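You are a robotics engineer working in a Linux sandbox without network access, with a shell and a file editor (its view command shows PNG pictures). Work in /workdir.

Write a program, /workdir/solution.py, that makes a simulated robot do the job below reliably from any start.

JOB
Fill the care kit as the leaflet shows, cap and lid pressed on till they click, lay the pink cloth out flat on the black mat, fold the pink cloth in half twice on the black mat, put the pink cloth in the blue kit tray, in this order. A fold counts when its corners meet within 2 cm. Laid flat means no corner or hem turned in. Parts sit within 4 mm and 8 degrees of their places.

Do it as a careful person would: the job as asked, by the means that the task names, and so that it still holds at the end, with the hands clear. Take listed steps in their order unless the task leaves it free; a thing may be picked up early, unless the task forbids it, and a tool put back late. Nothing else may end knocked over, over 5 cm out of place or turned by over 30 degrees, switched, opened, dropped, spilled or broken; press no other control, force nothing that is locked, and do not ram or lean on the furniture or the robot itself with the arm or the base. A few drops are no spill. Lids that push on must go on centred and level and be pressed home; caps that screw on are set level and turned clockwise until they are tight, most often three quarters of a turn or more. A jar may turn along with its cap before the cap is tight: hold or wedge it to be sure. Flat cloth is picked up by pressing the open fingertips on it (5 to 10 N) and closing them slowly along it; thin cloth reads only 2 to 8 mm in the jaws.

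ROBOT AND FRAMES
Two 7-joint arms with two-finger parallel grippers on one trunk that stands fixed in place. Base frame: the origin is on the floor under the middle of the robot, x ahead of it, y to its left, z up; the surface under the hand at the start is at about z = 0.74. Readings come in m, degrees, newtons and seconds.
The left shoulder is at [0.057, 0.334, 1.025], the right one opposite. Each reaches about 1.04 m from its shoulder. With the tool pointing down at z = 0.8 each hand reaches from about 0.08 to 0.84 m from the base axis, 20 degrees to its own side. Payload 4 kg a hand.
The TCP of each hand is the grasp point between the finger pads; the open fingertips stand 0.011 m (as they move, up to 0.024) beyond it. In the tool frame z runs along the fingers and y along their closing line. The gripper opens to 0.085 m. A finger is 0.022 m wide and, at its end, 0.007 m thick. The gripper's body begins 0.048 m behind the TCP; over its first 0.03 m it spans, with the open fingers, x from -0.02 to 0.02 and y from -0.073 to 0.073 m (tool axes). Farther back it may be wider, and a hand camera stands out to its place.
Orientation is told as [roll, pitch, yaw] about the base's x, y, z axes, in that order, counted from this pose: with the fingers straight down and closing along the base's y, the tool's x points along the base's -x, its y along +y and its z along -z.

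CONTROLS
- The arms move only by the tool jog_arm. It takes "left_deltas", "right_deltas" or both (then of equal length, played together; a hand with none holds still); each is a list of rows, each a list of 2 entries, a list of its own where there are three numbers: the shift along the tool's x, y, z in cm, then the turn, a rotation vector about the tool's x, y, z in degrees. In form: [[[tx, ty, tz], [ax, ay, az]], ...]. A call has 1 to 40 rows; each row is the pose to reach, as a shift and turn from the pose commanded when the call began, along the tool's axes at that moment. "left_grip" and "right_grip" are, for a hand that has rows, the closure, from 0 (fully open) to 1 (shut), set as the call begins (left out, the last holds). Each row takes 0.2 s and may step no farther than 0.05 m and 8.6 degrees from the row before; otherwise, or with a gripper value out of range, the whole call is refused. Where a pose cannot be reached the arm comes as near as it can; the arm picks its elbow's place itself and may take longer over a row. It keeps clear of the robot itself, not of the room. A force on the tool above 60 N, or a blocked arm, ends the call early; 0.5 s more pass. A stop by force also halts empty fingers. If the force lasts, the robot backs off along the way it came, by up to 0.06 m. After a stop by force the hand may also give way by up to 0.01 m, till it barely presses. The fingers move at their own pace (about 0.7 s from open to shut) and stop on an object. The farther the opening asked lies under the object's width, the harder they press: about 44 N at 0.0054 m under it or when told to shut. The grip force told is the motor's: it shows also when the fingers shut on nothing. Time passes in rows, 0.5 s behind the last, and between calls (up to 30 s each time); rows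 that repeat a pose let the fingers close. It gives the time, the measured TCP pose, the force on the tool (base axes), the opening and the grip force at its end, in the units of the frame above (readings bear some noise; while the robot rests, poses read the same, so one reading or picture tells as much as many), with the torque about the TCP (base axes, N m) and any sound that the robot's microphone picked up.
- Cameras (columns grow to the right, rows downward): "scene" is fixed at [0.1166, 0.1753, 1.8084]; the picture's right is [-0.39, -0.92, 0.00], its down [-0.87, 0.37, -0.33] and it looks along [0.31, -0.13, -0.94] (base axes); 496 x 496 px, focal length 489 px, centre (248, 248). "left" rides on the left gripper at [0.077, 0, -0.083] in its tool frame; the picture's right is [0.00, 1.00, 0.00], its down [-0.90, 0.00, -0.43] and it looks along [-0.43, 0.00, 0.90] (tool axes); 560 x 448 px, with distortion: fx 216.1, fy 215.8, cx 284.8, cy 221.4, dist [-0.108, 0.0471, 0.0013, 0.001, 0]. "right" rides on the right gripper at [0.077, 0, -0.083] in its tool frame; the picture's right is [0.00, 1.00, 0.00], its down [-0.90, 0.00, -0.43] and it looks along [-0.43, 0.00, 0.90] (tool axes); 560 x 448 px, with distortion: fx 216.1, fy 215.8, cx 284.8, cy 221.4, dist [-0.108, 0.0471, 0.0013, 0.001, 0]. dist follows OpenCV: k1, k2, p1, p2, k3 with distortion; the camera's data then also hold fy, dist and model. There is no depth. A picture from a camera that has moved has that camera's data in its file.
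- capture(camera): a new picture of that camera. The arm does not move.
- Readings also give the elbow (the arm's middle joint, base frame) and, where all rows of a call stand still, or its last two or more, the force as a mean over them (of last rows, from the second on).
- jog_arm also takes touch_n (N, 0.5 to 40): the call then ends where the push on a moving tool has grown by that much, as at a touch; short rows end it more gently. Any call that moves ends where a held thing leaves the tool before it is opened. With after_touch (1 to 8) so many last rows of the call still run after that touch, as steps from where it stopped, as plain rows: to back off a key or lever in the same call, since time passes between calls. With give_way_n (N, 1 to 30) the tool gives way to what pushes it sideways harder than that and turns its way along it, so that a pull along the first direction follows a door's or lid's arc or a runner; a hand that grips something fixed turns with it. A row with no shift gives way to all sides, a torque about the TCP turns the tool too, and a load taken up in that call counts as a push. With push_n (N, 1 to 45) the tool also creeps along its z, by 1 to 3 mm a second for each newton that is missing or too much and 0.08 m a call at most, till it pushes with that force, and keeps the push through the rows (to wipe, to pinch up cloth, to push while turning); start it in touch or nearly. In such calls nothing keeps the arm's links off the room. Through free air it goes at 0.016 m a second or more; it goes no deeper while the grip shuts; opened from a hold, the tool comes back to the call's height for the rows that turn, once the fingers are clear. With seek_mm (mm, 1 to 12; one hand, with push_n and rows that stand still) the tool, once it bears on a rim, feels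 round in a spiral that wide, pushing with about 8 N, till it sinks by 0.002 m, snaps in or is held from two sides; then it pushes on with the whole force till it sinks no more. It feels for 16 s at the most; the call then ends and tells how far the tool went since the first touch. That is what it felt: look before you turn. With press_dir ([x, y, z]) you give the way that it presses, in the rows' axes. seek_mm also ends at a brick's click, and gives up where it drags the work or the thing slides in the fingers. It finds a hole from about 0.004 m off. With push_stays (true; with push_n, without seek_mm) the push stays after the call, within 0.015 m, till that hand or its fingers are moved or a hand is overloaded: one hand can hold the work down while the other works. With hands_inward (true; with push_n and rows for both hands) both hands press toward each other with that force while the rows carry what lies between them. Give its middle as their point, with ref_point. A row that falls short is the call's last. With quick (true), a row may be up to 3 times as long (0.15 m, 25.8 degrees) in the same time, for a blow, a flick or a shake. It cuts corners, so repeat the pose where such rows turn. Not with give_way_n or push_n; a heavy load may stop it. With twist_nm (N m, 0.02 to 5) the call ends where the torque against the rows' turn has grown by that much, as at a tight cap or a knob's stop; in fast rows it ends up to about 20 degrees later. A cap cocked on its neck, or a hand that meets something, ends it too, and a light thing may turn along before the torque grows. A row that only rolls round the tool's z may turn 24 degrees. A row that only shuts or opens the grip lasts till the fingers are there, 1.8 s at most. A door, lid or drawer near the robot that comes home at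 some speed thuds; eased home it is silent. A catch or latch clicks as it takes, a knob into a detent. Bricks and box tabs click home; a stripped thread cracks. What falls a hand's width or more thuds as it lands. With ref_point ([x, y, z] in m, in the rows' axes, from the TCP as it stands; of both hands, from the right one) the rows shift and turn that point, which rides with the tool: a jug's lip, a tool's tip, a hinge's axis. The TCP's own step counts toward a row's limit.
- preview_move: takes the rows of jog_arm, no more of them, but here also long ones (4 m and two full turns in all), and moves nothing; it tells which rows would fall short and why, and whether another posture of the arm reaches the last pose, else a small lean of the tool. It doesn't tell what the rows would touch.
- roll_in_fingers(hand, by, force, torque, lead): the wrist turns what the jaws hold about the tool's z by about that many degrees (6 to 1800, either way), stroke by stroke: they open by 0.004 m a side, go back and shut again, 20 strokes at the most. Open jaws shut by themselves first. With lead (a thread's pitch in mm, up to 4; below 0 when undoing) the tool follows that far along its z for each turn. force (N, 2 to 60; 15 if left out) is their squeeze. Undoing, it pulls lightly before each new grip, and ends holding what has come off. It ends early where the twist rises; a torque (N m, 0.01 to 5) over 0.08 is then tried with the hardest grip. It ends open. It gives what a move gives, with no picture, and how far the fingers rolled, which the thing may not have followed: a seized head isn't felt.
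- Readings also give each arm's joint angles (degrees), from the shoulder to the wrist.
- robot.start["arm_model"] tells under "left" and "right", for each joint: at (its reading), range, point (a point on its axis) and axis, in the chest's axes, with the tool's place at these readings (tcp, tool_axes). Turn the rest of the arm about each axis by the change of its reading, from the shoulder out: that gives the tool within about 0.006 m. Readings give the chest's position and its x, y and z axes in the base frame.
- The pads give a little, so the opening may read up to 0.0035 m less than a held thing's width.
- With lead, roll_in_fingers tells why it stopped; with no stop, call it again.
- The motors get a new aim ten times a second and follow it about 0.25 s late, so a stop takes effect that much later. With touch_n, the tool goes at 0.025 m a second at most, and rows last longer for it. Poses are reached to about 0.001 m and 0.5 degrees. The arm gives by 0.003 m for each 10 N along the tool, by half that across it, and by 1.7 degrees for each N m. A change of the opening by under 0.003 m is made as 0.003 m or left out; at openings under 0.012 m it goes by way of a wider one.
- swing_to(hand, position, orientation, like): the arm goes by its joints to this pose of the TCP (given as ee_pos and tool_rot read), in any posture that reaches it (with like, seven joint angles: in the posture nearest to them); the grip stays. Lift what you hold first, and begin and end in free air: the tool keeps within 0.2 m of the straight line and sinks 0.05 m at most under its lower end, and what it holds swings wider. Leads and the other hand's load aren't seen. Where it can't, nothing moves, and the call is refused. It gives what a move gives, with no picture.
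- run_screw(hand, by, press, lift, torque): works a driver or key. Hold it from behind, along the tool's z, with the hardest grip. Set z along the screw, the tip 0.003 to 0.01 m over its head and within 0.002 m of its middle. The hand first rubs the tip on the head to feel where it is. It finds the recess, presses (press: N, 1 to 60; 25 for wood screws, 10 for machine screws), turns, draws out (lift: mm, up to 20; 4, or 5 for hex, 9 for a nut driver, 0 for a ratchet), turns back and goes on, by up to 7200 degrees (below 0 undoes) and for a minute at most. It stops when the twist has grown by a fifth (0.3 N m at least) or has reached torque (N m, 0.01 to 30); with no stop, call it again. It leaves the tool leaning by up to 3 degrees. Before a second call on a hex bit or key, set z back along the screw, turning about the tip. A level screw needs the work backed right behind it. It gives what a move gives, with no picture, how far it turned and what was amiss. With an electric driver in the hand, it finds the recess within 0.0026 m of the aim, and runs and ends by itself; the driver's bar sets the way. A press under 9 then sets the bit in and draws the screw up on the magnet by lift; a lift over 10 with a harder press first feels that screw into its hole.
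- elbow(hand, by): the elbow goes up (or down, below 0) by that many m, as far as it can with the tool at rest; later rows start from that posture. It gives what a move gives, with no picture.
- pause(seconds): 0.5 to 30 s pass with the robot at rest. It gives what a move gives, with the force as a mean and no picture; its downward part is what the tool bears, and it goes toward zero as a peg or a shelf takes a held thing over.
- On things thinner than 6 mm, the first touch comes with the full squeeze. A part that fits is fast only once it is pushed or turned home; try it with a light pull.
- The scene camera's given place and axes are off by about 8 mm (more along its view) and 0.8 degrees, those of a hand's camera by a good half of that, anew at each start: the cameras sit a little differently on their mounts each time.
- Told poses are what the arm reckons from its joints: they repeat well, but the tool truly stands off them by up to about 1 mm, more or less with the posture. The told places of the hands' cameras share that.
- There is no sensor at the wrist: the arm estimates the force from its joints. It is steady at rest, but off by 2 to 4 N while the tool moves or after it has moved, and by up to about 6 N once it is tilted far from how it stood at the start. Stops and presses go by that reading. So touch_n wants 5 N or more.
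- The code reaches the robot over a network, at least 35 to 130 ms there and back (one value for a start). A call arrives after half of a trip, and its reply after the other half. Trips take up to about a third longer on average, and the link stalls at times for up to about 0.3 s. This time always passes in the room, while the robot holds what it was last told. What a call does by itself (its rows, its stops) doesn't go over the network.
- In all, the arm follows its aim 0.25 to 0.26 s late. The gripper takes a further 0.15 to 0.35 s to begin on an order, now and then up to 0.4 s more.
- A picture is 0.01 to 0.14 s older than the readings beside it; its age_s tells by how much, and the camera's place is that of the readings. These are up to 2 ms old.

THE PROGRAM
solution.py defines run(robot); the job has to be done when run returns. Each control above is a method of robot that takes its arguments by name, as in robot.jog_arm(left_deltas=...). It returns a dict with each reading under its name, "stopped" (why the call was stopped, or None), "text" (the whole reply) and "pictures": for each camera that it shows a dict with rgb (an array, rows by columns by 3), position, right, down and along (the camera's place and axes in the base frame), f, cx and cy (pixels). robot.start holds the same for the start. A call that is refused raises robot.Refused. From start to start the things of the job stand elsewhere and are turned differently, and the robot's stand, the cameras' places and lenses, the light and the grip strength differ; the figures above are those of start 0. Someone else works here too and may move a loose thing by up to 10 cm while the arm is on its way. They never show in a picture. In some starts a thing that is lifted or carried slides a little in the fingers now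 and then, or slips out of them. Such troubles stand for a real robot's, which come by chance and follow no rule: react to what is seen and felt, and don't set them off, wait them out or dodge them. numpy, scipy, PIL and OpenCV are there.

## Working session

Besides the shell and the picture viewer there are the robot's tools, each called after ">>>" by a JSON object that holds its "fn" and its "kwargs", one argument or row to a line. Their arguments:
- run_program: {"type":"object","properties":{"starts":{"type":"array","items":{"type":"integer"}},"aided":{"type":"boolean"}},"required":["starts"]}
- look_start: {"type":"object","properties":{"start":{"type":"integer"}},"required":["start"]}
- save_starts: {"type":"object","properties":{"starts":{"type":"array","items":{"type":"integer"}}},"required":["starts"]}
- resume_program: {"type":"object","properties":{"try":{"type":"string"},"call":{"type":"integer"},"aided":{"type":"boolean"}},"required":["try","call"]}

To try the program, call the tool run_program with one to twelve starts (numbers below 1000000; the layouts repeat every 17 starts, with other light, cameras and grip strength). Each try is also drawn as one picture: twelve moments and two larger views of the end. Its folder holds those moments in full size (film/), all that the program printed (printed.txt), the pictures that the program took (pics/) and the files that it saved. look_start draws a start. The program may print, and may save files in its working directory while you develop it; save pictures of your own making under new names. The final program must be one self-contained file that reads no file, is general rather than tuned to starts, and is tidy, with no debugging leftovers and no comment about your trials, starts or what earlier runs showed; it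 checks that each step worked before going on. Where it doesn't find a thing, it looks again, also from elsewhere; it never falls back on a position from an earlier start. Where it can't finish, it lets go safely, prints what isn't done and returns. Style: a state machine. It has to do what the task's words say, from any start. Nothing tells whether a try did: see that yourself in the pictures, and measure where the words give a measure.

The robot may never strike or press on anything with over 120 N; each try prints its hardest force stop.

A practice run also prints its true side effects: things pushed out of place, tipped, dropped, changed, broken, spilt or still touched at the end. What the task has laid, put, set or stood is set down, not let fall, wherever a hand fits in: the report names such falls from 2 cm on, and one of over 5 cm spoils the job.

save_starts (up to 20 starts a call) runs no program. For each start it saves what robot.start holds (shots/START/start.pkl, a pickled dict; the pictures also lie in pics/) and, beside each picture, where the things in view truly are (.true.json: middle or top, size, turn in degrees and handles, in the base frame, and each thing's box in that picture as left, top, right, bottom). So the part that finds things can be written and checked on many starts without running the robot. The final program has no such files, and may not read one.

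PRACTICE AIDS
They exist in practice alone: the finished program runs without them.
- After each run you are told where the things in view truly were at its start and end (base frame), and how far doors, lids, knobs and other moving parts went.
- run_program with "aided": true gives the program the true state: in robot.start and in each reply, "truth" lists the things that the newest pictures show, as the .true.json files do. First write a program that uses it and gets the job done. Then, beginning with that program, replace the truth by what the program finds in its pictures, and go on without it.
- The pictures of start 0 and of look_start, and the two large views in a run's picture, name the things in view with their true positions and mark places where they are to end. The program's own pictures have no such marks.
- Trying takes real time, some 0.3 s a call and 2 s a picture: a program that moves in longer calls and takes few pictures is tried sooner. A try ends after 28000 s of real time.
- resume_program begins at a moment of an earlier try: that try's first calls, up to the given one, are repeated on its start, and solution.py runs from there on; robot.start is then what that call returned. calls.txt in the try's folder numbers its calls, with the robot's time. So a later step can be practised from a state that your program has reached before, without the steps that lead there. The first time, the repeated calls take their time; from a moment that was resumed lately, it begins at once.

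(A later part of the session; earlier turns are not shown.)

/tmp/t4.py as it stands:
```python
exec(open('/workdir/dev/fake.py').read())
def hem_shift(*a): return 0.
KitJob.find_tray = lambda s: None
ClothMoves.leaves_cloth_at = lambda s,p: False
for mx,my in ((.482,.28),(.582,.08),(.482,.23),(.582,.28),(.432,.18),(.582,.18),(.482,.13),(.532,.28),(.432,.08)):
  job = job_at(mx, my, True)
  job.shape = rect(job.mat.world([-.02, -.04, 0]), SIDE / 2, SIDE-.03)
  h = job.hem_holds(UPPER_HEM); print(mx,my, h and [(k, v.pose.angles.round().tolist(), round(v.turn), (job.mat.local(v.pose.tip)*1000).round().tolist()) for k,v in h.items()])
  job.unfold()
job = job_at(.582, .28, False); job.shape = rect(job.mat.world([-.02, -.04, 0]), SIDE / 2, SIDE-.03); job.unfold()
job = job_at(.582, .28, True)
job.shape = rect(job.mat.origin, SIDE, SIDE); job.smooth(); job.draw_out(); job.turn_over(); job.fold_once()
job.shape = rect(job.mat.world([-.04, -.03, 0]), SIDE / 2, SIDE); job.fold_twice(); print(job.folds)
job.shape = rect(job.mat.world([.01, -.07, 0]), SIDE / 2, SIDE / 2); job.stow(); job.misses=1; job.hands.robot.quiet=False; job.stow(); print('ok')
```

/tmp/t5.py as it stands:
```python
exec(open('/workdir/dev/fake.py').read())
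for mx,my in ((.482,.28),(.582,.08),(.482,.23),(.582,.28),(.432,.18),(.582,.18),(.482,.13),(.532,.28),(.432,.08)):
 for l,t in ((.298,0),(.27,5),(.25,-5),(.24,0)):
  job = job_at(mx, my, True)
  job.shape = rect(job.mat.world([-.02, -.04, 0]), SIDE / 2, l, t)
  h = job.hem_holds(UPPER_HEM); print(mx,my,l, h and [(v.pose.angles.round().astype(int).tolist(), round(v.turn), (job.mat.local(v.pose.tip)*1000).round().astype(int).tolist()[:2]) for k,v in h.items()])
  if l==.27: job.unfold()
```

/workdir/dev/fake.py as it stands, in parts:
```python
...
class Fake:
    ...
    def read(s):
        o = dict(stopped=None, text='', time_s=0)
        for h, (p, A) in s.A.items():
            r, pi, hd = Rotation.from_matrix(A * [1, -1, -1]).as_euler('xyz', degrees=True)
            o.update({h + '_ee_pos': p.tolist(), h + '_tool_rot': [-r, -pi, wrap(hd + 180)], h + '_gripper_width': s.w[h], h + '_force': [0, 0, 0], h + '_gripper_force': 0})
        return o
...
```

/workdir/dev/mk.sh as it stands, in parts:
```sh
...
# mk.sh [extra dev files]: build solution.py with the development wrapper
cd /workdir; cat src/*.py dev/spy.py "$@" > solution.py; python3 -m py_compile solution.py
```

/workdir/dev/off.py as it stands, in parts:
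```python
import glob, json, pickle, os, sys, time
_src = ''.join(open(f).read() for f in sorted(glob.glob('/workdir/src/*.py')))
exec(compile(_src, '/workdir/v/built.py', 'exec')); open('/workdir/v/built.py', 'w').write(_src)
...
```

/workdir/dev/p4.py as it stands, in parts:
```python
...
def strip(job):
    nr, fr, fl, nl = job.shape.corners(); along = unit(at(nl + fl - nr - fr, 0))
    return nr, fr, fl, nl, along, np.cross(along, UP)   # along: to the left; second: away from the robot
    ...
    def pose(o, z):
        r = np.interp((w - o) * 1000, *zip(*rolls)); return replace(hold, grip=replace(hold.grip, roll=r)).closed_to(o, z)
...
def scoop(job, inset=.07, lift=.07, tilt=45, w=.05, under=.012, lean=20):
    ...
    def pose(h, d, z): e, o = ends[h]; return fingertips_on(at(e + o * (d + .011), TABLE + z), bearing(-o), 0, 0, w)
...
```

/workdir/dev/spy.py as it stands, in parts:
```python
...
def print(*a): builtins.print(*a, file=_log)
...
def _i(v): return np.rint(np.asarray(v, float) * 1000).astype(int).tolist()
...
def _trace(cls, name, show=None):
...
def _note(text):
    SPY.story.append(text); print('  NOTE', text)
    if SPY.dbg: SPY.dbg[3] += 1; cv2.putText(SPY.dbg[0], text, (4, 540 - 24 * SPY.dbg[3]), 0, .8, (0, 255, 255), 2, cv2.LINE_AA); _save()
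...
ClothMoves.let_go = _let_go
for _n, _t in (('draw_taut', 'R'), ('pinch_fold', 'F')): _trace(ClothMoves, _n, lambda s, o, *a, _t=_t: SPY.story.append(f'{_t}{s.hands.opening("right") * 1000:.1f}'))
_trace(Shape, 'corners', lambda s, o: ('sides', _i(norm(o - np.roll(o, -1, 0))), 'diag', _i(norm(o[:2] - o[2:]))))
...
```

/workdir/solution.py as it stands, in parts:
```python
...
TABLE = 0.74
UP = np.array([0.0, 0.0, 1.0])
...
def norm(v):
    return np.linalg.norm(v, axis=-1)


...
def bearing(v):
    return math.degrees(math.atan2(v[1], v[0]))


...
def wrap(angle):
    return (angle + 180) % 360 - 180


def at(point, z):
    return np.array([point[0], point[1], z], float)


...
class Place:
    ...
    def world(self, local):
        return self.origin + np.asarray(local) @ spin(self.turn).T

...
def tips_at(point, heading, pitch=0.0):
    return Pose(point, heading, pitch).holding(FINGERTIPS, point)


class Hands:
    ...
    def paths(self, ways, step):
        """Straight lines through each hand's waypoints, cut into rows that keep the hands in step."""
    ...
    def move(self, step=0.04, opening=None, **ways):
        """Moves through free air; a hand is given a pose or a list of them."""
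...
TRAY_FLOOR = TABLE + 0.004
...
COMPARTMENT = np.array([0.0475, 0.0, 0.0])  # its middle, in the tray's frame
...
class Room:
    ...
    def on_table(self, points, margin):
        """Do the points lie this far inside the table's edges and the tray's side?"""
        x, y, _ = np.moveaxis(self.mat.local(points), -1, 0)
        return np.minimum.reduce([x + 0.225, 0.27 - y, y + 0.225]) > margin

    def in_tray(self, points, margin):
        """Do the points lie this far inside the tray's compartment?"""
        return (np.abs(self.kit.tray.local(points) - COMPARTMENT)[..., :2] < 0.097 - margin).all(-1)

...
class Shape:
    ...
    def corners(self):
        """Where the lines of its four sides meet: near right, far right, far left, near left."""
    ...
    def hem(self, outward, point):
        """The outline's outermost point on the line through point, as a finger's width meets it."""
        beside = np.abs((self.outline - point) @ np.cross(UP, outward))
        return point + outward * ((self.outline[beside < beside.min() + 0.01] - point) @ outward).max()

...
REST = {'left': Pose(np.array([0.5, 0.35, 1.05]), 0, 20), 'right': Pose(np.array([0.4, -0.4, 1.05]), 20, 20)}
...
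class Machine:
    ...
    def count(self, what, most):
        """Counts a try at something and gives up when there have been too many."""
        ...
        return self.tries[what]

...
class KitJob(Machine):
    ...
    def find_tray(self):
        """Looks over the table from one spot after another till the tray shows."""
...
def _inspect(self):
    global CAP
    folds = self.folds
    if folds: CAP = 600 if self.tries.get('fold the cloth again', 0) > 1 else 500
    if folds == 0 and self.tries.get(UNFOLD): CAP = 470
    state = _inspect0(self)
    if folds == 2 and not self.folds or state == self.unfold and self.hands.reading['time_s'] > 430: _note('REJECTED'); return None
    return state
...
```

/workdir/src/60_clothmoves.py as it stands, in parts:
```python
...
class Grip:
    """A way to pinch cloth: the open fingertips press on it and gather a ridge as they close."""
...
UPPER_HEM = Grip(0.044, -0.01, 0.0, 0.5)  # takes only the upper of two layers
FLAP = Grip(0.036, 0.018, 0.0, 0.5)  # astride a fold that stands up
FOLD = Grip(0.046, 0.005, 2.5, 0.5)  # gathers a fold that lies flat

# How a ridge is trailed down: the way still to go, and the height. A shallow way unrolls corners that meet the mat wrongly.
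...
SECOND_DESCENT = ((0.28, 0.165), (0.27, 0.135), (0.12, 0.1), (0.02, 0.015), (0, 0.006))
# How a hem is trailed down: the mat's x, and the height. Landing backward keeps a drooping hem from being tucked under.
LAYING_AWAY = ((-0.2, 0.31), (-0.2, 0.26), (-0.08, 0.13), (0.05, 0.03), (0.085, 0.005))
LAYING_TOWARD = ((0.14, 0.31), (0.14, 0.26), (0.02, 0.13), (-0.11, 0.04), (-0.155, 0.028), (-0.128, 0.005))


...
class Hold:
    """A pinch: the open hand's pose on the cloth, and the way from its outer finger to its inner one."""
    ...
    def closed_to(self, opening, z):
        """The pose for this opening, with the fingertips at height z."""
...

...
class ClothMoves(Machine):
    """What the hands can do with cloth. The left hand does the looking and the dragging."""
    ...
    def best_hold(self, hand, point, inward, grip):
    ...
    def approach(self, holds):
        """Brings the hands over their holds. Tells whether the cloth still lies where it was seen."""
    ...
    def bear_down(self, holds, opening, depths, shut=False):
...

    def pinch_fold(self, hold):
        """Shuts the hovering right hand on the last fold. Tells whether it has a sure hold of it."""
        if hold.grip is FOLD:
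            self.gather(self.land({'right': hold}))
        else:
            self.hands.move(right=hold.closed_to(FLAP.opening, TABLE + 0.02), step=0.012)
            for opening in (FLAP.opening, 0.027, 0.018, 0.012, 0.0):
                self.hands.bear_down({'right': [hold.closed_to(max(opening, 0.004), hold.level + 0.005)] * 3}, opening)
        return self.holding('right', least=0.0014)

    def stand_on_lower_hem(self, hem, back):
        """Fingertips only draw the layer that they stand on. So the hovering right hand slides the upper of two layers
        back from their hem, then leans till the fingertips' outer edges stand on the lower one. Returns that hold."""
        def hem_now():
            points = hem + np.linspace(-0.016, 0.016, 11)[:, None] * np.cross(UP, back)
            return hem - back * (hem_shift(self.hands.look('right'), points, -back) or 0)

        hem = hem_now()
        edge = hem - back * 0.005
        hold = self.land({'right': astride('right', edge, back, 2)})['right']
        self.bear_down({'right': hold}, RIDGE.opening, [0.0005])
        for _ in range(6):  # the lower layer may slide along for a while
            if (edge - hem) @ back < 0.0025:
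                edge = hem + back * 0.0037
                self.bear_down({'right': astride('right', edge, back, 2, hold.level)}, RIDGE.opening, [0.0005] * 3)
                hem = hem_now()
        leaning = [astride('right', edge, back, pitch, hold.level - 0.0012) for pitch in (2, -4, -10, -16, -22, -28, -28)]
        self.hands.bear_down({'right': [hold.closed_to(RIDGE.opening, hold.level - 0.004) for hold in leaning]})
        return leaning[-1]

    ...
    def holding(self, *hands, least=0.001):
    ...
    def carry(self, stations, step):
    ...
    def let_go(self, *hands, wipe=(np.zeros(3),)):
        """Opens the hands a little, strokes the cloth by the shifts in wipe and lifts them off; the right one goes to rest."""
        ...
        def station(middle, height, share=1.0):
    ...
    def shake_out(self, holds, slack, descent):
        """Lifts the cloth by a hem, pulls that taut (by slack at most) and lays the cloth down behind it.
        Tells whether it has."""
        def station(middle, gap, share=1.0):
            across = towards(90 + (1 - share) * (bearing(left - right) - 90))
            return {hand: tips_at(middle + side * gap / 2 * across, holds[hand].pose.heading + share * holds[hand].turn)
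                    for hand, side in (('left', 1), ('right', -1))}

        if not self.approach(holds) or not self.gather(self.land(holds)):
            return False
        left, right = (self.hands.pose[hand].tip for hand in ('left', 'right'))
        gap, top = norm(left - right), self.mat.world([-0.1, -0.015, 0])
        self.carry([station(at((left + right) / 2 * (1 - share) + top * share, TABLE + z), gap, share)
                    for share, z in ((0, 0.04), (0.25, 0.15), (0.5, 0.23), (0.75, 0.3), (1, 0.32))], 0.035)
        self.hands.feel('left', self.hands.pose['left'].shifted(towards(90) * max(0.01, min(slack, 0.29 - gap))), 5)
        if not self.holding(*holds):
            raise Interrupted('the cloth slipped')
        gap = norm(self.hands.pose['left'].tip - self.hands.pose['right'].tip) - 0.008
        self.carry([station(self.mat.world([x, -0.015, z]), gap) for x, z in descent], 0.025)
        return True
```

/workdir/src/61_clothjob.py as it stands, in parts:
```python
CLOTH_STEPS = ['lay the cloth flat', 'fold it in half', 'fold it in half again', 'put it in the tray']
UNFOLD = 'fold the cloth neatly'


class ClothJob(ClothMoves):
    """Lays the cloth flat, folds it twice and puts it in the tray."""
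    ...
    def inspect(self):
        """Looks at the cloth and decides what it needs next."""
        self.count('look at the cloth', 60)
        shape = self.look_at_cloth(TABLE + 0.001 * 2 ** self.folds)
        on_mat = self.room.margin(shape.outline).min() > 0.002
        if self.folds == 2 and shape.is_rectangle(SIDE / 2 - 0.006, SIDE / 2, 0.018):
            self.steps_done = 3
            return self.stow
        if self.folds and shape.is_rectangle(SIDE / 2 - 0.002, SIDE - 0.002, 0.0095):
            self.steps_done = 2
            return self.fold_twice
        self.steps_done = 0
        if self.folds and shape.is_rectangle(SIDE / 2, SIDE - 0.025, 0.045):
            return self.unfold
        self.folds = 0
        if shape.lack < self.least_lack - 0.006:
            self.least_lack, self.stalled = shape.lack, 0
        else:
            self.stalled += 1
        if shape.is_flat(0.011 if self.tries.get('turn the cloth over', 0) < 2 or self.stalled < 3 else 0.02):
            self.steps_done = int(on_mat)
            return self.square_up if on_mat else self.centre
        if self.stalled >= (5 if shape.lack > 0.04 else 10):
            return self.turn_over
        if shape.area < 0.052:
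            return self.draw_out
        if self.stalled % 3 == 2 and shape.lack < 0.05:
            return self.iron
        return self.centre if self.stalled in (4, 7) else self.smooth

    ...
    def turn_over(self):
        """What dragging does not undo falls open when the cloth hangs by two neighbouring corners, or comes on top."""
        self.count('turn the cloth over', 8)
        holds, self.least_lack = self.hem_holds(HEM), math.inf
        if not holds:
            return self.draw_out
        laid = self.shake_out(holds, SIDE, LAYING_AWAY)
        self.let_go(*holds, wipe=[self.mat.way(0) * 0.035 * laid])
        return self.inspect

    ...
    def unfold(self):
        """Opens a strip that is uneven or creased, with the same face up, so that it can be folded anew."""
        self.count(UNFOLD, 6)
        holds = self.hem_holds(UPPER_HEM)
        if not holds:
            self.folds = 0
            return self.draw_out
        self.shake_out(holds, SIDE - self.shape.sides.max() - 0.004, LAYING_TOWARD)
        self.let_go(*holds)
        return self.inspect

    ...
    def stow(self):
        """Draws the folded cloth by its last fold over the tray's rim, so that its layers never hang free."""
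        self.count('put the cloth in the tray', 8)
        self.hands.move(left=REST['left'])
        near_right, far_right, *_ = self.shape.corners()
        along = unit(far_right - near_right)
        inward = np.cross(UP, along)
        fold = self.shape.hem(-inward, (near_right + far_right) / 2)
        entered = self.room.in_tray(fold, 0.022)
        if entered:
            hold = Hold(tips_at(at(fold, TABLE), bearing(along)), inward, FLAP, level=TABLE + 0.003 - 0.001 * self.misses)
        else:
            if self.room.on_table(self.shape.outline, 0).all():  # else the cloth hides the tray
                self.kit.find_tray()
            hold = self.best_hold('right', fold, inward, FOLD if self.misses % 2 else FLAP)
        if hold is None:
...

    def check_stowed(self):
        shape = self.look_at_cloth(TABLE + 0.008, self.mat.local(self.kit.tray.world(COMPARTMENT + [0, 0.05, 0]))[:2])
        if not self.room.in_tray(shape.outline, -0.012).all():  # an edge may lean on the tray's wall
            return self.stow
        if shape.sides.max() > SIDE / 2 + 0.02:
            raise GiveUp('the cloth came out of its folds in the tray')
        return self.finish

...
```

```bash
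cd /workdir && for s in 172 174; do grep -B7 -A3 'Interrupted' runs/096_start$s/log.txt | cut -c1-420; echo; done; python3 - <<'E'
import glob,re,cv2,numpy as np
L=[]
for s in (165,169,174):
    fs=sorted(glob.glob(f'/workdir/runs/096_start{s}/dbg_*.png'),key=lambda f:int(re.findall(r'\d+',f)[-1]))
    n={165:11,169:9,174:11}[s]
    row=[cv2.resize(cv2.imread(f),(300,300),interpolation=cv2.INTER_AREA) for f in fs[-n:]]
    while len(row)%6: row.append(np.zeros((300,300,3),np.uint8))
    cv2.putText(row[0],f's{s}',(4,14),0,.5,(0,255,255),1,cv2.LINE_AA)
    L+= [np.hstack(row[i:i+6]) for i in range(0,len(row),6)]
cv2.imwrite('/workdir/v/m.png',np.vstack(L))
E
```

```text
      cloth [[-89, -183, 1], [-95, 81, 1], [-89, 84, 1], [-84, -186, 1]] 0.45
  #129 t=271.2 {} l [533.1, 184.0, 817.7] [0.0, 0.0, -179.6] F=[0.6, 0.5, 0.6] w=37.9/0.1 r [394.2, 180.6, 818.3] [0.0, -28.1, 0.3] F=[0.2, 0.3, 1.7] w=37.6/0.0 
      cloth [[-89, -183, 1], [-95, 81, 1], [-89, 84, 1], [-84, -187, 1]] 0.46
  #130 t=273.2 {} r [369.1, 69.7, 927.4] [-0.2, -21.8, -21.0] F=[0.0, 1.7, 1.5] w=37.6/0.1 right hand out of reach, approached as far as the arm can: row 7 (row 7: the arm would meet the other arm; short by 0.019 m and 6.0 degrees)
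      cloth [[-89, -183, 1], [-95, 81, 1], [-89, 84, 1], [-84, -187, 1]] 0.46
  #131 t=274.0 {} r [368.9, 69.6, 927.5] [-0.2, -21.8, -20.9] F=[0.3, 1.6, 1.3] w=37.6/0.1 right hand out of reach, approached as far as the arm can: row 1 (row 1: the arm would meet the other arm; short by 0.023 m and 7.0 degrees)
      cloth [[-89, -183, 1], [-95, 81, 1], [-89, 84, 1], [-84, -187, 1]] 0.46
Interrupted: the hand fell short
STATE recover t=274.0 wall=842
  #132 t=275.4 {'left_grip': 0.53, 'right_grip': 0.53} l [533.1, 184.1, 817.5] [0.0, -0.1, -179.6] F=[0.4, 0.7, 0.3] w=40.8/0.0 r [368.9, 69.6, 927.5] [-0.2, -21.8, -20.9] F=[0.3, 1.5, 1.3] w=40.8/0.0 
      cloth [[-89, -183, 1], [-95, 81, 1], [-89, 84, 1], [-84, -187, 1]] 0.46

      cloth [[-89, -176, 1], [-85, 80, 1], [-86, 86, 1], [-85, -173, 2]] 0.45
  #145 t=293.9 {} l [481.3, 133.1, 817.2] [0.1, -0.2, 179.5] F=[-1.6, -0.5, 2.0] w=37.6/0.0 r [346.5, 130.0, 815.9] [-0.2, -28.2, -0.6] F=[-1.2, 3.2, -3.7] w=37.6/0.1 stops so far: 1, the hardest at 60 N
      cloth [[-89, -176, 1], [-85, 80, 1], [-86, 87, 1], [-85, -174, 2]] 0.45
  #146 t=295.7 {} r [324.5, 48.0, 918.6] [-0.2, -24.1, -14.3] F=[-0.6, 3.1, -3.7] w=37.6/0.1 right hand out of reach, approached as far as the arm can: row 6 (row 6: the arm would meet the other arm; short by 0.02 m and 6.0 degrees) stops so far: 1, the hardest at 60 N
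      cloth [[-89, -176, 1], [-85, 80, 1], [-86, 87, 1], [-85, -174, 2]] 0.45
  #147 t=296.5 {} r [324.3, 47.8, 918.2] [-0.2, -24.0, -14.3] F=[-2.1, 2.5, -3.8] w=37.6/0.1 right hand out of reach, approached as far as the arm can: row 1 (row 1: the arm would meet the other arm; short by 0.022 m and 7.0 degrees) stops so far: 1, the hardest at 60 N
      cloth [[-89, -176, 1], [-85, 80, 1], [-86, 87, 1], [-85, -174, 2]] 0.45
Interrupted: the hand fell short
STATE recover t=296.5 wall=935
  #148 t=297.8 {'left_grip': 0.53, 'right_grip': 0.53} l [481.2, 133.2, 816.9] [0.1, -0.2, 179.5] F=[-1.0, -1.5, 2.0] w=40.8/0.1 r [324.3, 47.8, 918.2] [-0.2, -24.0, -14.3] F=[-2.0, 2.6, -3.8] w=40.8/0.1 stops so far: 1, the hardest at 60 N
      cloth [[-89, -176, 1], [-85, 80, 1], [-86, 87, 1], [-85, -174, 2]] 0.45
```

View /workdir/v/m.png

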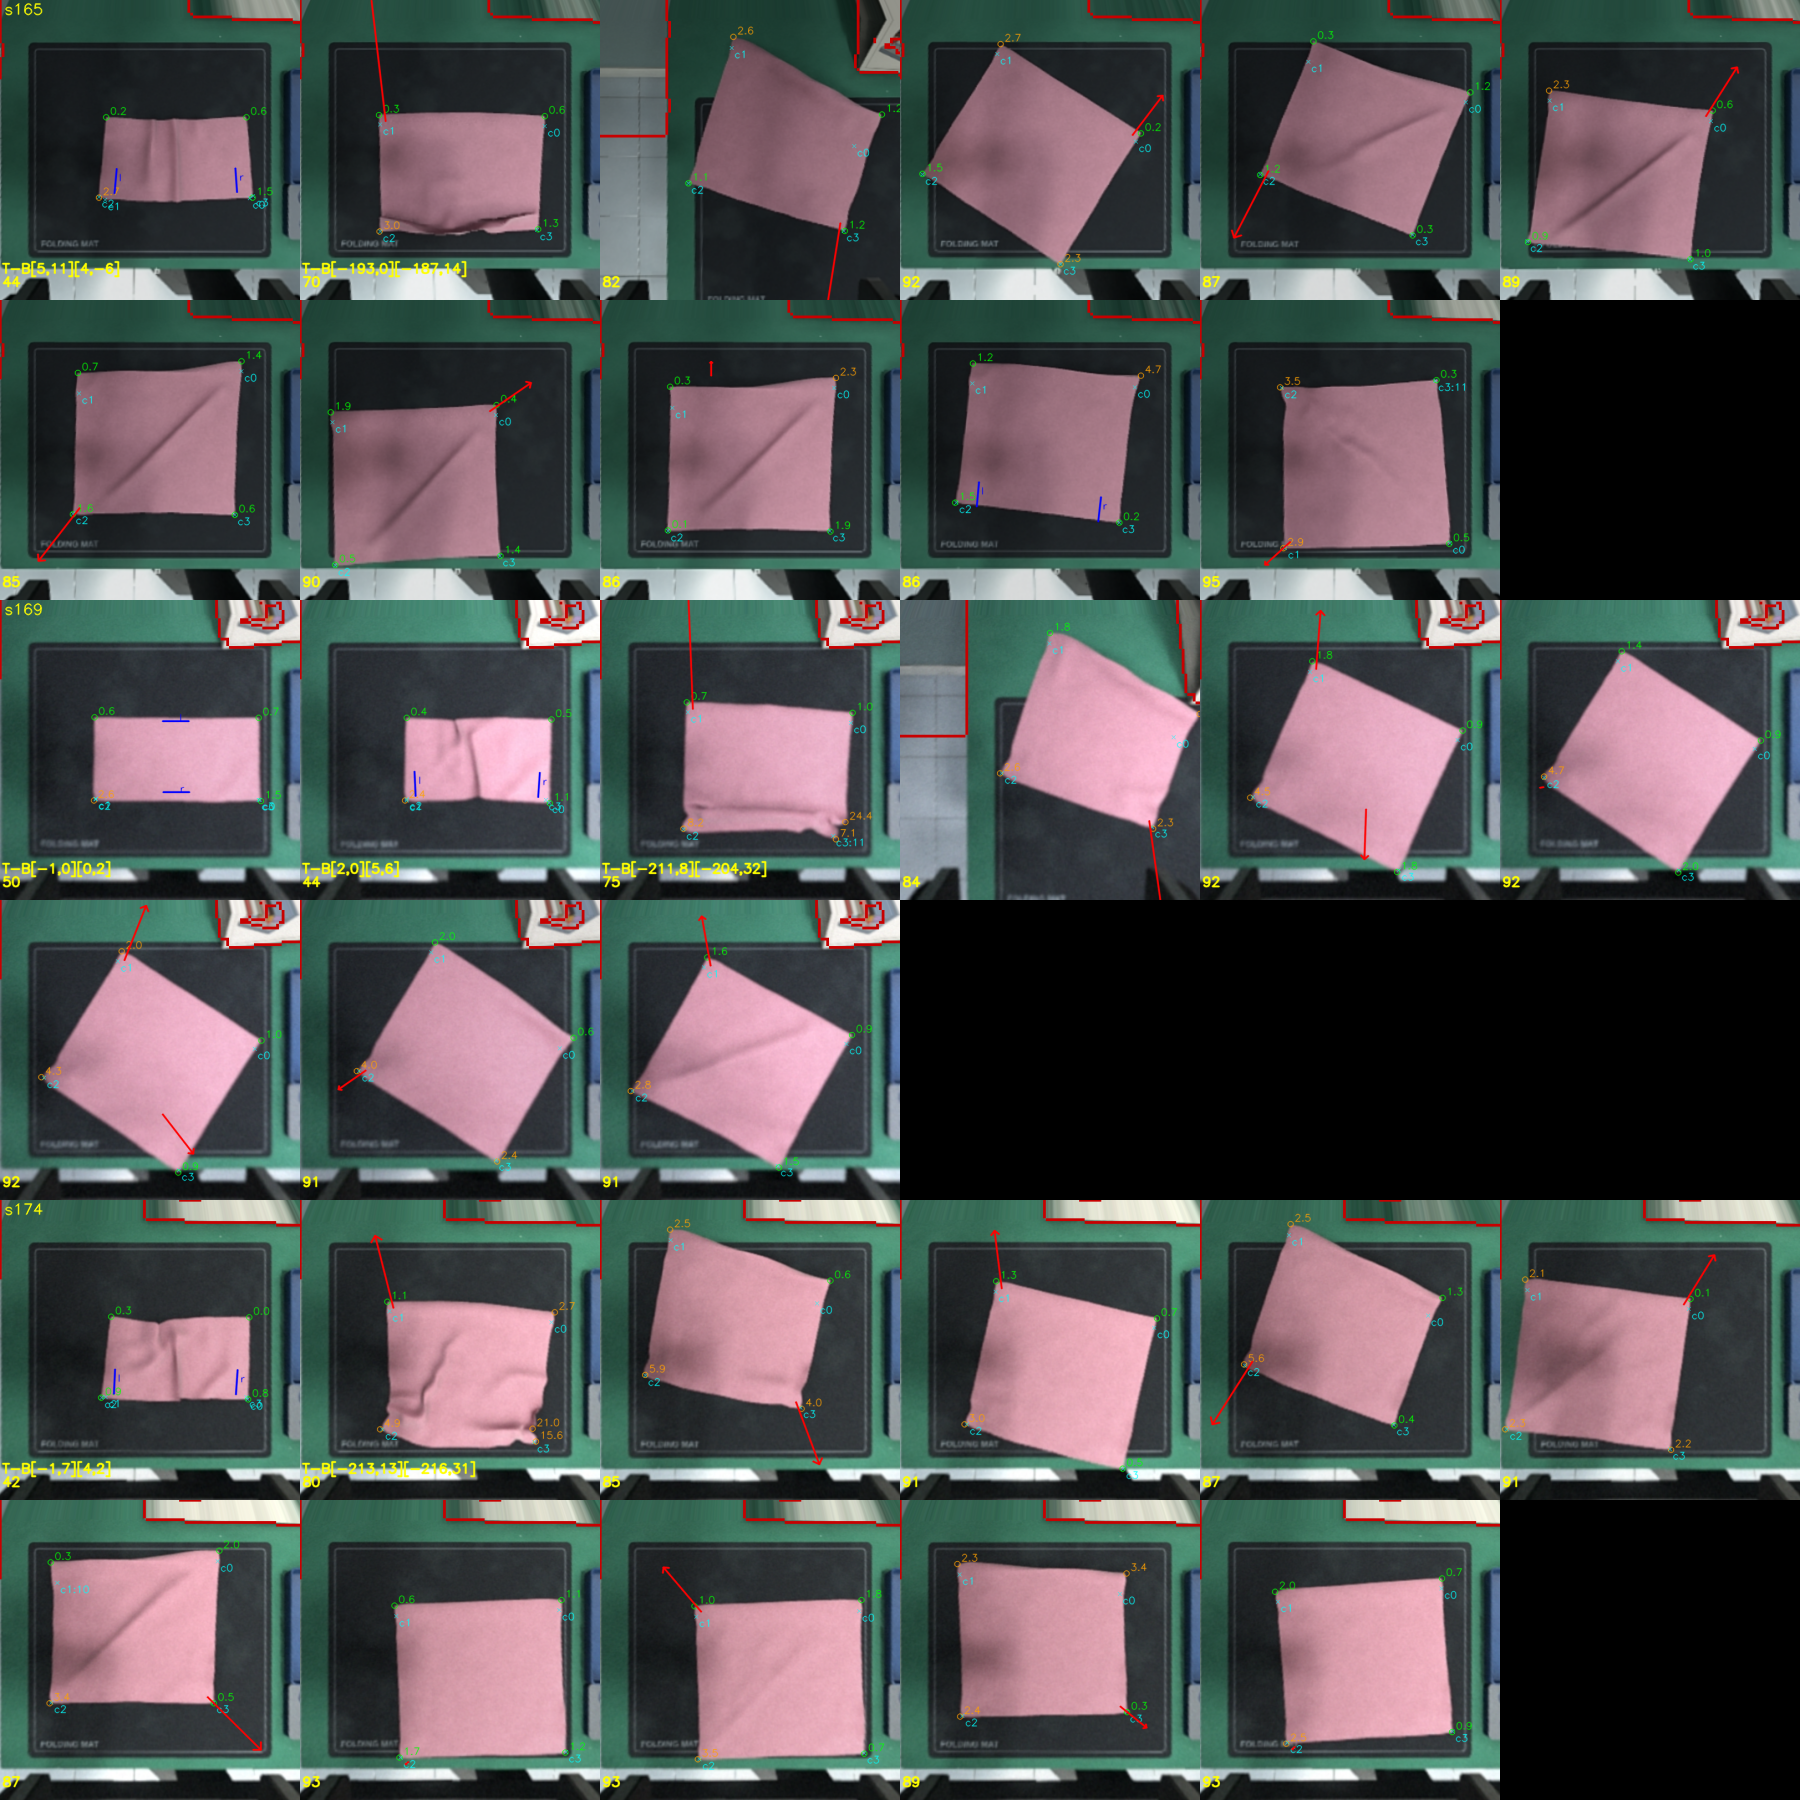

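```bash
cd /workdir && cat > /tmp/sp.py <<'E'
import glob,re,cv2,numpy as np,ast
cases=[('096',163),('096',166),('094',122),('094',128),('091',77),('091',85),('096',167),('096',168),('096',172),('095',149),('094',130),('096',171)]
ims=[]
for r,s in cases:
    d=f'/workdir/runs/{r}_start{s}'; L=open(d+'/log.txt').read().split('\n')
    i=[k for k,l in enumerate(L) if l.startswith('STATE stow')][0]
    seg=L[i:]; j=[k for k,l in enumerate(seg) if l.startswith('STATE check_stowed')][0]; seg=seg[:j]
    caps=[int(l.split()[0][1:]) for l in seg if 'capture right' in l]
    C=[np.array(ast.literal_eval(l.strip()[6:l.strip().rindex(']')+1])) for l in seg if l.strip().startswith('cloth [')]
    W=[re.findall(r'w=([\d.]+)',l)[-1] for l in seg if l.startswith('  #') and 'w=' in l]
    print(r,s,' '.join(f"w{w}:{(c-c[0])[1:,1].tolist()}y{c[0,1]}".replace(' ','') for w,c in list(zip(W,C))[2:-2]))
    fs=[f for f in glob.glob(d+'/dbg_*.png') if int(re.findall(r'\d+',f)[-1])<caps[0]]
    f=max(fs,key=lambda f:int(re.findall(r'\d+',f)[-1]))
    a=cv2.imread(f)[160:380,230:450]; b=cv2.imread(f'{d}/shot_{caps[-1]:03d}.png')[120:400,140:420]
    im=np.hstack([cv2.resize(a,(300,300)),cv2.resize(b,(300,300))]); g=cv2.cvtColor(im,cv2.COLOR_BGR2GRAY); g=cv2.createCLAHE(3,(4,2)).apply(g); im=cv2.cvtColor(g,cv2.COLOR_GRAY2BGR)
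    cv2.putText(im,f's{s} w{W[7] if len(W)>7 else ""}',(4,16),0,.6,(0,255,255),1,cv2.LINE_AA); ims.append(im)
cv2.imwrite('/workdir/v/m.png',np.vstack([np.hstack(ims[i:i+3]) for i in range(0,12,3)]))
E
python3 /tmp/sp.py
```

```text
096 163 w35.6:[5,2,-5]y3 w35.6:[5,2,-5]y3 w35.6:[5,1,-5]y3 w26.9:[5,1,-5]y3 w17.6:[5,1,-5]y3 w12.0:[5,0,-5]y3 w4.5:[5,0,-5]y3 w3.9:[4,-2,-4]y-274 w30.0:[5,-2,-4]y-274 w30.0:[5,-2,-4]y-274
096 166 w35.7:[2,0,-24]y4 w35.7:[2,0,-24]y4 w35.7:[1,-1,-23]y3 w26.7:[0,-1,-23]y3 w17.7:[0,-1,-23]y3 w12.0:[-1,-3,-22]y3 w3.9:[-2,-3,-21]y2 w3.9:[-3,-3,-7]y-269 w30.0:[-2,-3,-7]y-269 w30.0:[-2,-3,-7]y-269
094 122 w35.5:[1,-1,-7]y4 w35.5:[1,-1,-7]y4 w35.5:[1,-1,-7]y4 w26.7:[1,-1,-7]y4 w18.0:[1,-2,-7]y4 w10.7:[1,-1,-7]y4 w4.0:[2,0,-7]y4 w2.0:[0,-6,-8]y-271 w30.0:[1,-5,-7]y-271 w30.0:[1,-5,-7]y-271
094 128 w36.4:[-1,2,-21]y6 w36.4:[-1,2,-21]y6 w36.4:[-1,1,-21]y6 w27.1:[-1,0,-21]y6 w18.4:[-2,-1,-21]y6 w6.0:[-3,-1,-20]y2 w2.9:[-2,0,-19]y0 w2.9:[-2,0,-3]y-275 w30.0:[-2,0,-3]y-275 w30.0:[-2,0,-3]y-275
091 77 w30.4:[1,-10,-4]y7 w36.4:[1,-10,-4]y7 w36.4:[1,-10,-4]y7 w36.4:[1,-8,-2]y5 w27.6:[1,-7,-1]y4 w18.5:[1,-7,-1]y4 w11.6:[1,-7,-1]y4 w4.4:[2,-6,0]y3 w4.4:[0,-4,1]y-276 w30.4:[0,-4,2]y-276 w30.4:[0,-4,2]y-276
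091 85 w30.4:[1,6,-10]y6 w36.5:[1,6,-10]y6 w36.5:[1,6,-10]y6 w36.5:[1,6,-10]y6 w27.3:[1,5,-10]y6 w18.3:[1,5,-10]y6 w12.5:[1,5,-10]y6 w3.5:[2,5,-10]y6 w3.2:[0,2,-5]y-274 w29.9:[1,2,-5]y-275 w29.9:[1,2,-5]y-275
096 167 w35.8:[5,-9,-13]y11 w35.8:[5,-9,-13]y11 w35.8:[4,-8,-13]y11 w26.9:[4,-8,-13]y11 w17.9:[4,-8,-13]y11 w12.2:[4,-8,-13]y11 w1.6:[4,-8,-13]y11 w1.6:[3,-13,-16]y-260 w29.4:[3,-12,-16]y-260 w29.4:[3,-12,-16]y-260
096 168 w35.5:[2,0,-13]y8 w35.5:[2,0,-13]y8 w35.8:[2,0,-13]y8 w26.9:[2,-1,-13]y8 w17.9:[2,-2,-13]y8 w12.2:[2,-2,-13]y8 w1.6:[2,-5,-13]y8 w1.6:[2,-15,-15]y-257 w29.4:[2,-15,-15]y-257 w29.4:[2,-15,-15]y-257
096 172 w36.0:[0,-2,-12]y5 w36.0:[0,-2,-12]y5 w36.0:[0,-3,-12]y5 w27.1:[0,-4,-12]y5 w18.0:[0,-4,-12]y5 w10.8:[0,-4,-12]y5 w1.6:[0,-5,-12]y5 w1.6:[1,-11,-13]y-262 w29.5:[1,-10,-13]y-262 w29.5:[1,-10,-13]y-262
095 149 w36.4:[9,2,-11]y-1 w36.4:[9,2,-11]y-1 w36.4:[9,1,-11]y-1 w27.2:[8,1,-11]y-1 w18.4:[8,0,-11]y-1 w12.4:[8,0,-11]y-1 w1.6:[8,-6,-11]y0 w1.6:[7,-16,-13]y-265 w29.6:[6,-17,-14]y-264 w29.6:[6,-17,-14]y-264
094 130 w36.4:[11,4,-18]y2 w36.4:[11,4,-18]y2 w36.4:[10,3,-18]y2 w27.5:[10,3,-18]y2 w18.4:[10,3,-18]y2 w11.6:[10,3,-17]y1 w1.5:[9,-3,-18]y2 w1.5:[5,-22,-20]y-255 w29.6:[5,-22,-20]y-255 w29.6:[5,-22,-20]y-255
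096 171 w36.0:[1,-2,-12]y7 w36.0:[1,-2,-12]y7 w36.0:[1,-3,-11]y6 w27.2:[1,-3,-11]y6 w18.0:[1,-3,-11]y6 w12.1:[1,-3,-11]y6 w0.0:[1,-4,-11]y6 w30.1:[1,-3,-11]y6 w30.1:[1,-3,-11]y6
```

View /workdir/v/m.png

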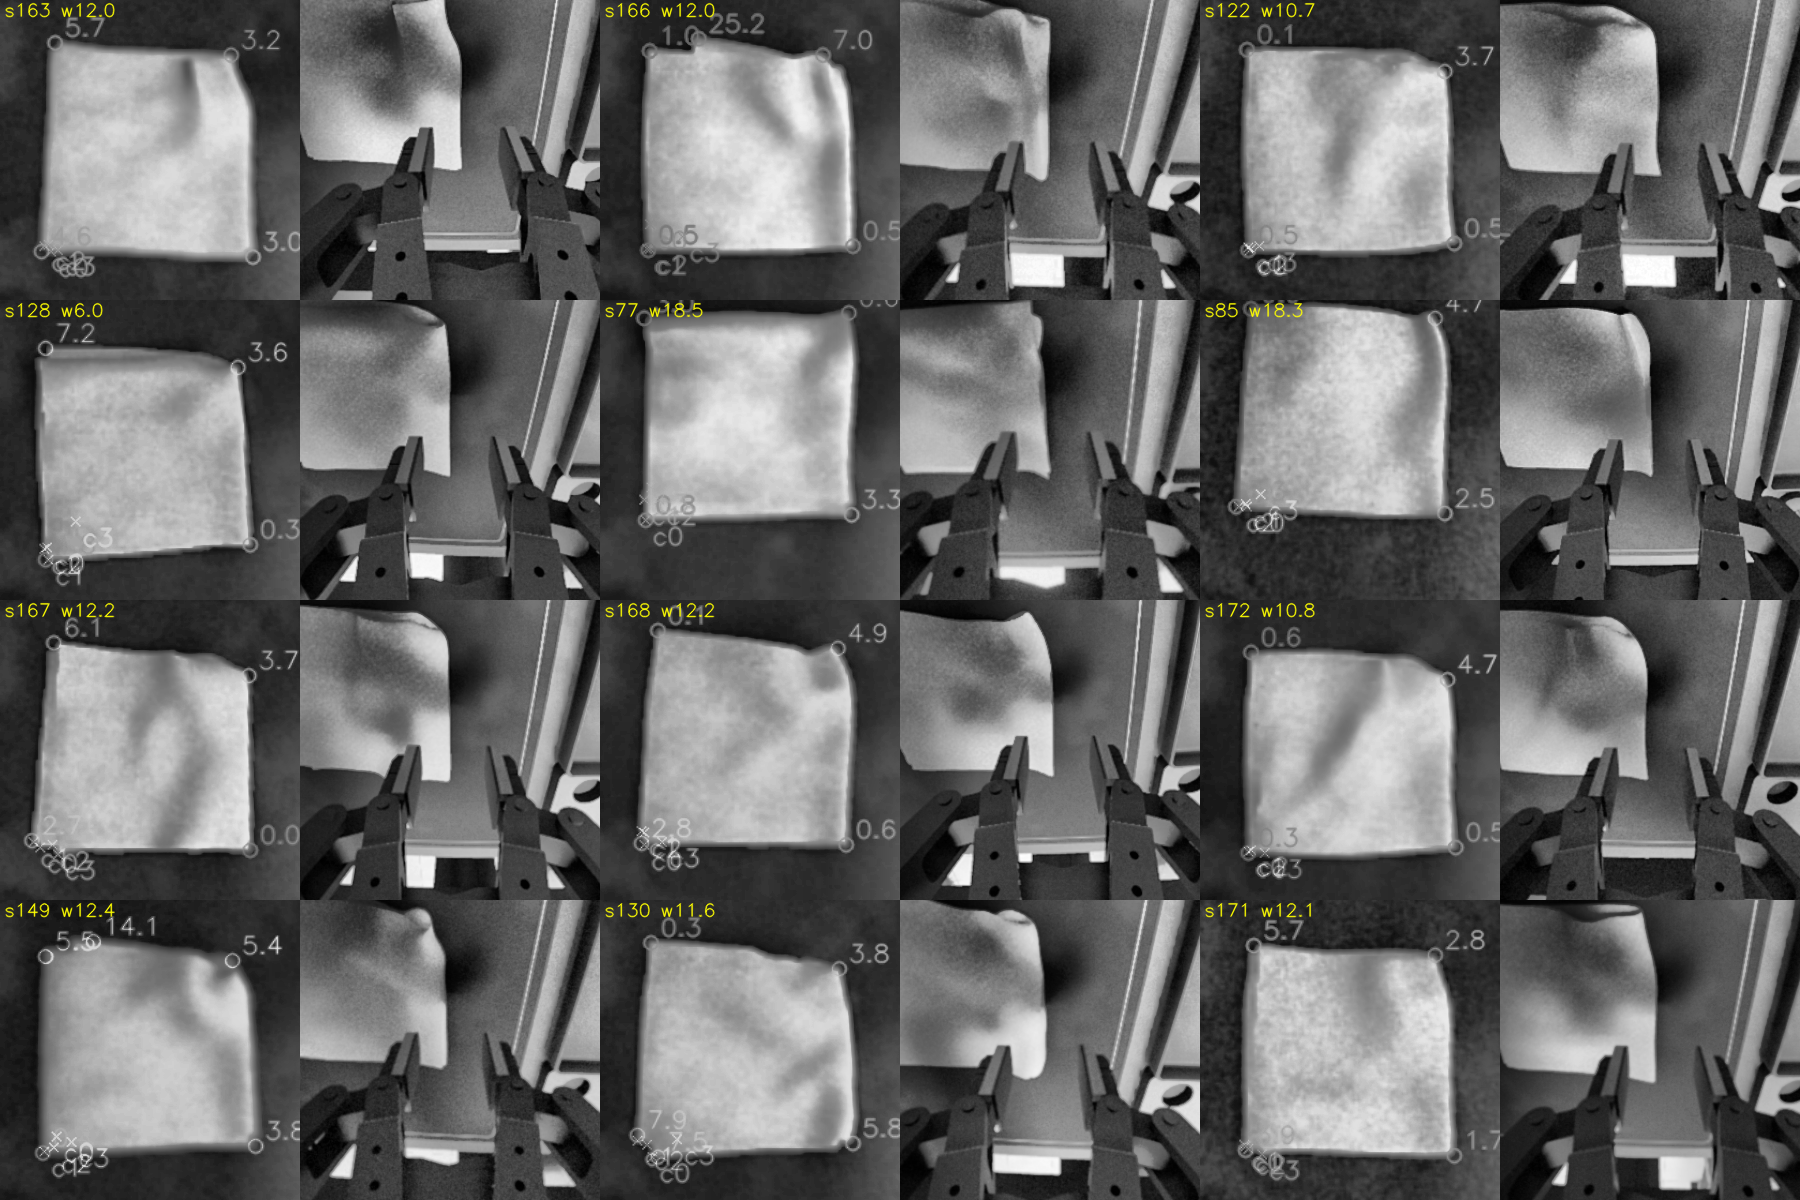

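```bash
cd /workdir && cp -r src dev/src_ctx18b && grep -n 'TRAY_FLOOR =' src/*.py && python3 - <<'E'
p='src/60_clothmoves.py'; s=open(p).read()
s=s.replace('''FLAP = Grip(0.036, 0.018, 0.0, 0.5)  # astride a fold that stands up
FOLD = Grip(0.046, 0.005, 2.5, 0.5)  # gathers a fold that lies flat
''','''SCOOP = Grip(0.036, 0.018, 15.0, 0.5)  # pushes a fold up against the inner finger, which stays clear of the layers
''')
a=s.index("    def pinch_fold(self, hold):"); b=s.index("    def stand_on_lower_hem")
s=s[:a]+'''    def scoop(self, hold):
        """Shuts the hovering right hand on a fold."""
        self.hands.move(right=hold.closed_to(SCOOP.opening, hold.level + 0.015), step=0.012)
        for opening, z in ((SCOOP.opening, 0.0005), (0.027, 0.0005), (0.018, 0.0005), (0.012, 0.0005), (0.0, 0.002)):
            self.hands.bear_down({'right': [hold.closed_to(max(opening, 0.004), hold.level + z)] * 3}, opening)

'''+s[b:]
s=s.replace('''# How a hem is trailed down: the mat's x, and the height. Landing backward keeps a drooping hem from being tucked under.
LAYING_AWAY = ((-0.2, 0.31), (-0.2, 0.26), (-0.08, 0.13), (0.05, 0.03), (0.085, 0.005))
LAYING_TOWARD = ((0.14, 0.31), (0.14, 0.26), (0.02, 0.13), (-0.11, 0.04), (-0.155, 0.028), (-0.128, 0.005))
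''','''# How a hem is trailed down: the mat's x, and the height. So that neither hem is tucked under, the free one
# meets the mat on the move, and a held one that droops lands backward.
LAYING_AWAY = ((-0.21, 0.315), (-0.17, 0.275), (-0.06, 0.13), (0.06, 0.03), (0.095, 0.005))
LAYING_TOWARD = ((0.155, 0.305), (0.115, 0.27), (0.005, 0.13), (-0.11, 0.04), (-0.155, 0.028), (-0.132, 0.005))
''')
s=s.replace('''        self.carry([station(self.mat.world([x, -0.015, z]), gap) for x, z in descent], 0.025)
''','''        top, *way_down = (station(self.mat.world([x, -0.015, z]), gap) for x, z in descent)
        self.carry([top] * 6, 0.025)  # till it hangs still
        self.carry(way_down, 0.025)
''')
open(p,'w').write(s)
p='src/61_clothjob.py'; s=open(p).read()
a=s.index("        fold = self.shape.hem(-inward, (near_right + far_right) / 2)"); b=s.index("    def check_stowed")
s=s[:a]+'''        fold = self.shape.hem(-inward, (near_right + far_right) / 2) + inward * 0.003 * min(self.misses, 2)
        entered = self.room.in_tray(fold, 0.028)
        if entered:
            hold = Hold(tips_at(at(fold, TABLE), bearing(along)), inward, SCOOP, level=TRAY_FLOOR)
        else:
            if self.room.on_table(self.shape.outline, 0).all():  # else the cloth hides the tray
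                self.kit.find_tray()
            hold = self.best_hold('right', fold, inward, SCOOP)
        if hold is None:
            self.folds = 0
            return self.inspect
        if self.approach({'right': hold}):
            self.scoop(hold)
            # A thin ridge is only the top layer, which would slide on the others.
            if self.holding('right', least=0.0026 if self.misses < 2 else 0.0012):
                tray = self.kit.tray
                heading = hold.pose.heading + wrap(tray.turn - bearing(along))
                way = [tray.world(COMPARTMENT + [0, y, z]) for y, z in WAY_INTO_TRAY[2 * entered:]]
                lifted = at(self.hands.pose['right'].tip - inward * 0.005, TABLE + 0.03)
                self.hands.move(right=[tips_at(point, heading) for point in [lifted, *way]], step=0.015)
            else:
                self.misses += 1
        self.let_go('right')
        return self.check_stowed

'''+s[b:]
s=s.replace("UNFOLD = 'fold the cloth neatly'\n","UNFOLD = 'fold the cloth neatly'\nWAY_INTO_TRAY = ((0.144, 0.075), (-0.003, 0.075), (-0.038, 0.04), (-0.063, 0.011))  # the fold's y and height\n")
s=s.replace("self.count('look at the cloth', 60)","self.count('look at the cloth', 50)").replace("self.count('turn the cloth over', 8)","self.count('turn the cloth over', 5)").replace("self.count(UNFOLD, 6)","self.count(UNFOLD, 4)")
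open(p,'w').write(s)
p='dev/spy.py'; s=open(p).read()
s=s.replace("('pinch_fold', 'F')","('scoop', 'F')"); open(p,'w').write(s)
E
cat > dev/e43.py <<'E'
CAP = 255
_trace(ClothMoves, 'shake_out', lambda s, o, h, slack, d: SPY.story.append(('FLIP' if d is LAYING_AWAY else 'UNF') + ('' if o else '-miss')))
_holding0 = ClothMoves.holding
def _holding(self, *hands, least=0.001):
    return _holding0(self, *hands, least=0.0019 if least > 0.003 else least)
ClothMoves.holding = _holding
_inspect0 = ClothJob.inspect
def _inspect(self):
    global CAP
    folds = self.folds
    if folds: CAP = 345
    state = _inspect0(self)
    if folds == 2 and not self.folds or state == self.unfold and self.hands.reading['time_s'] > 295: _note('REJECTED'); return None
    return state
ClothJob.inspect = _inspect
_stow0 = ClothJob.stow
def _stow(self):
    if self.hands.reading['time_s'] > 350: return None
    return _stow0(self)
ClothJob.stow = _stow
_finish0 = ClothJob.finish
def _finish(self):
    if self.hands.reading['time_s'] > 345: return None
    self.hands.move(left=REST['left'])
    corner = self.shape.corners()[3]
    for k in range(2):
        a = at(corner + [0.03, -0.05, 0], TRAY_FLOOR + 0.002); b = a + [-0.004, 0.016, 0]
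        self.hands.move(right=[tips_at(a + UP * 0.1, 0), tips_at(a + UP * 0.012, 0)][k:], opening=0.0)
        self.hands.bear_down(self.hands.paths({'right': [tips_at(p, 0) for p in (a, a, b, b)]}, 0.005))
        self.hands.move(right=tips_at(b + UP * 0.02, 0))
        C = SPY.C(); _note(f'STROKE all{_i(norm(C[:, None] - C).max())}' + ''.join(str(_i((C[k] - C[np.argmax(SPY.flat @ [1, -1, 0])])[:2])).replace(' ', '') for k in np.argsort(-SPY.flat @ [2, -1, 0])[1:]))
ClothJob.finish = _finish
E
dev/mk.sh && python3 /tmp/t4.py 2>&1 | tail -16 | cut -c1-200; python3 /tmp/t5.py 2>&1 | tail -2 | cut -c1-200
python3 - <<'E'
import glob
clean=''.join(open(f).read() for f in sorted(glob.glob('/workdir/src/*.py')))
dev=''.join(open('/workdir/dev/'+f).read() for f in ('spy.py','nokit.py','e43.py'))
open('/workdir/solution.py','w').write(clean+'\n\nPRACTICE = '+repr(dev)+'''
_job = run


def run(robot):
    if not robot.start.get('truth'):
        return _job(robot)
    exec(PRACTICE, globals())
    return run(robot)
''')
E
python3 -m py_compile solution.py; python3 -c "
import os; os.chdir('/tmp')
g={}; exec(open('/workdir/solution.py').read(),g); exec(g['PRACTICE'],g); print(g['run'].__code__.co_names, g['_run'].__code__.co_names[:4])"
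```

```text
src/30_kitsee.py:5:TRAY_FLOOR = TABLE + 0.004
   r n18 tip[408, -397, 288] 20,20,0 w30 
2
   l n2 tip[508, 350, 288] 0,20,0 w30 
   r n18 tip[589, 138, 71] 0,3,0 w36 
   r n6 tip[592, 138, 22] 0,3,15 w36 
   r n3 tip[592, 138, 8] 0,3,15 w36 
   r n3 tip[592, 143, 6] 0,3,15 w27 
   r n3 tip[592, 147, 5] 0,3,15 w18 
   r n3 tip[592, 150, 4] 0,3,15 w12 
   r n3 tip[592, 155, 5] 0,3,15 w4 
   r n26 tip[622, -123, 11] 0,0,0 w4 
   r n2 tip[622, -123, 12] 0,0,0 w30 
   r n2 tip[622, -123, 12] 0,0,0 w30 
   r n5 tip[622, -123, 67] 0,0,0 w30 
   r n13 tip[408, -397, 288] 20,20,0 w30 
ok
0.432 0.08 0.25 [([85, 0, 0], 5, [-53, 72]), ([85, 0, 0], 5, [-72, -145])]
0.432 0.08 0.24 [([90, 0, 0], 0, [-62, 64]), ([75, 0, 0], 0, [-66, -152])]
('Spy', 'SPY', '_run', 'print', 'join', 'story') ('Hands', 'KitJob', 'SPY', 'job')
```

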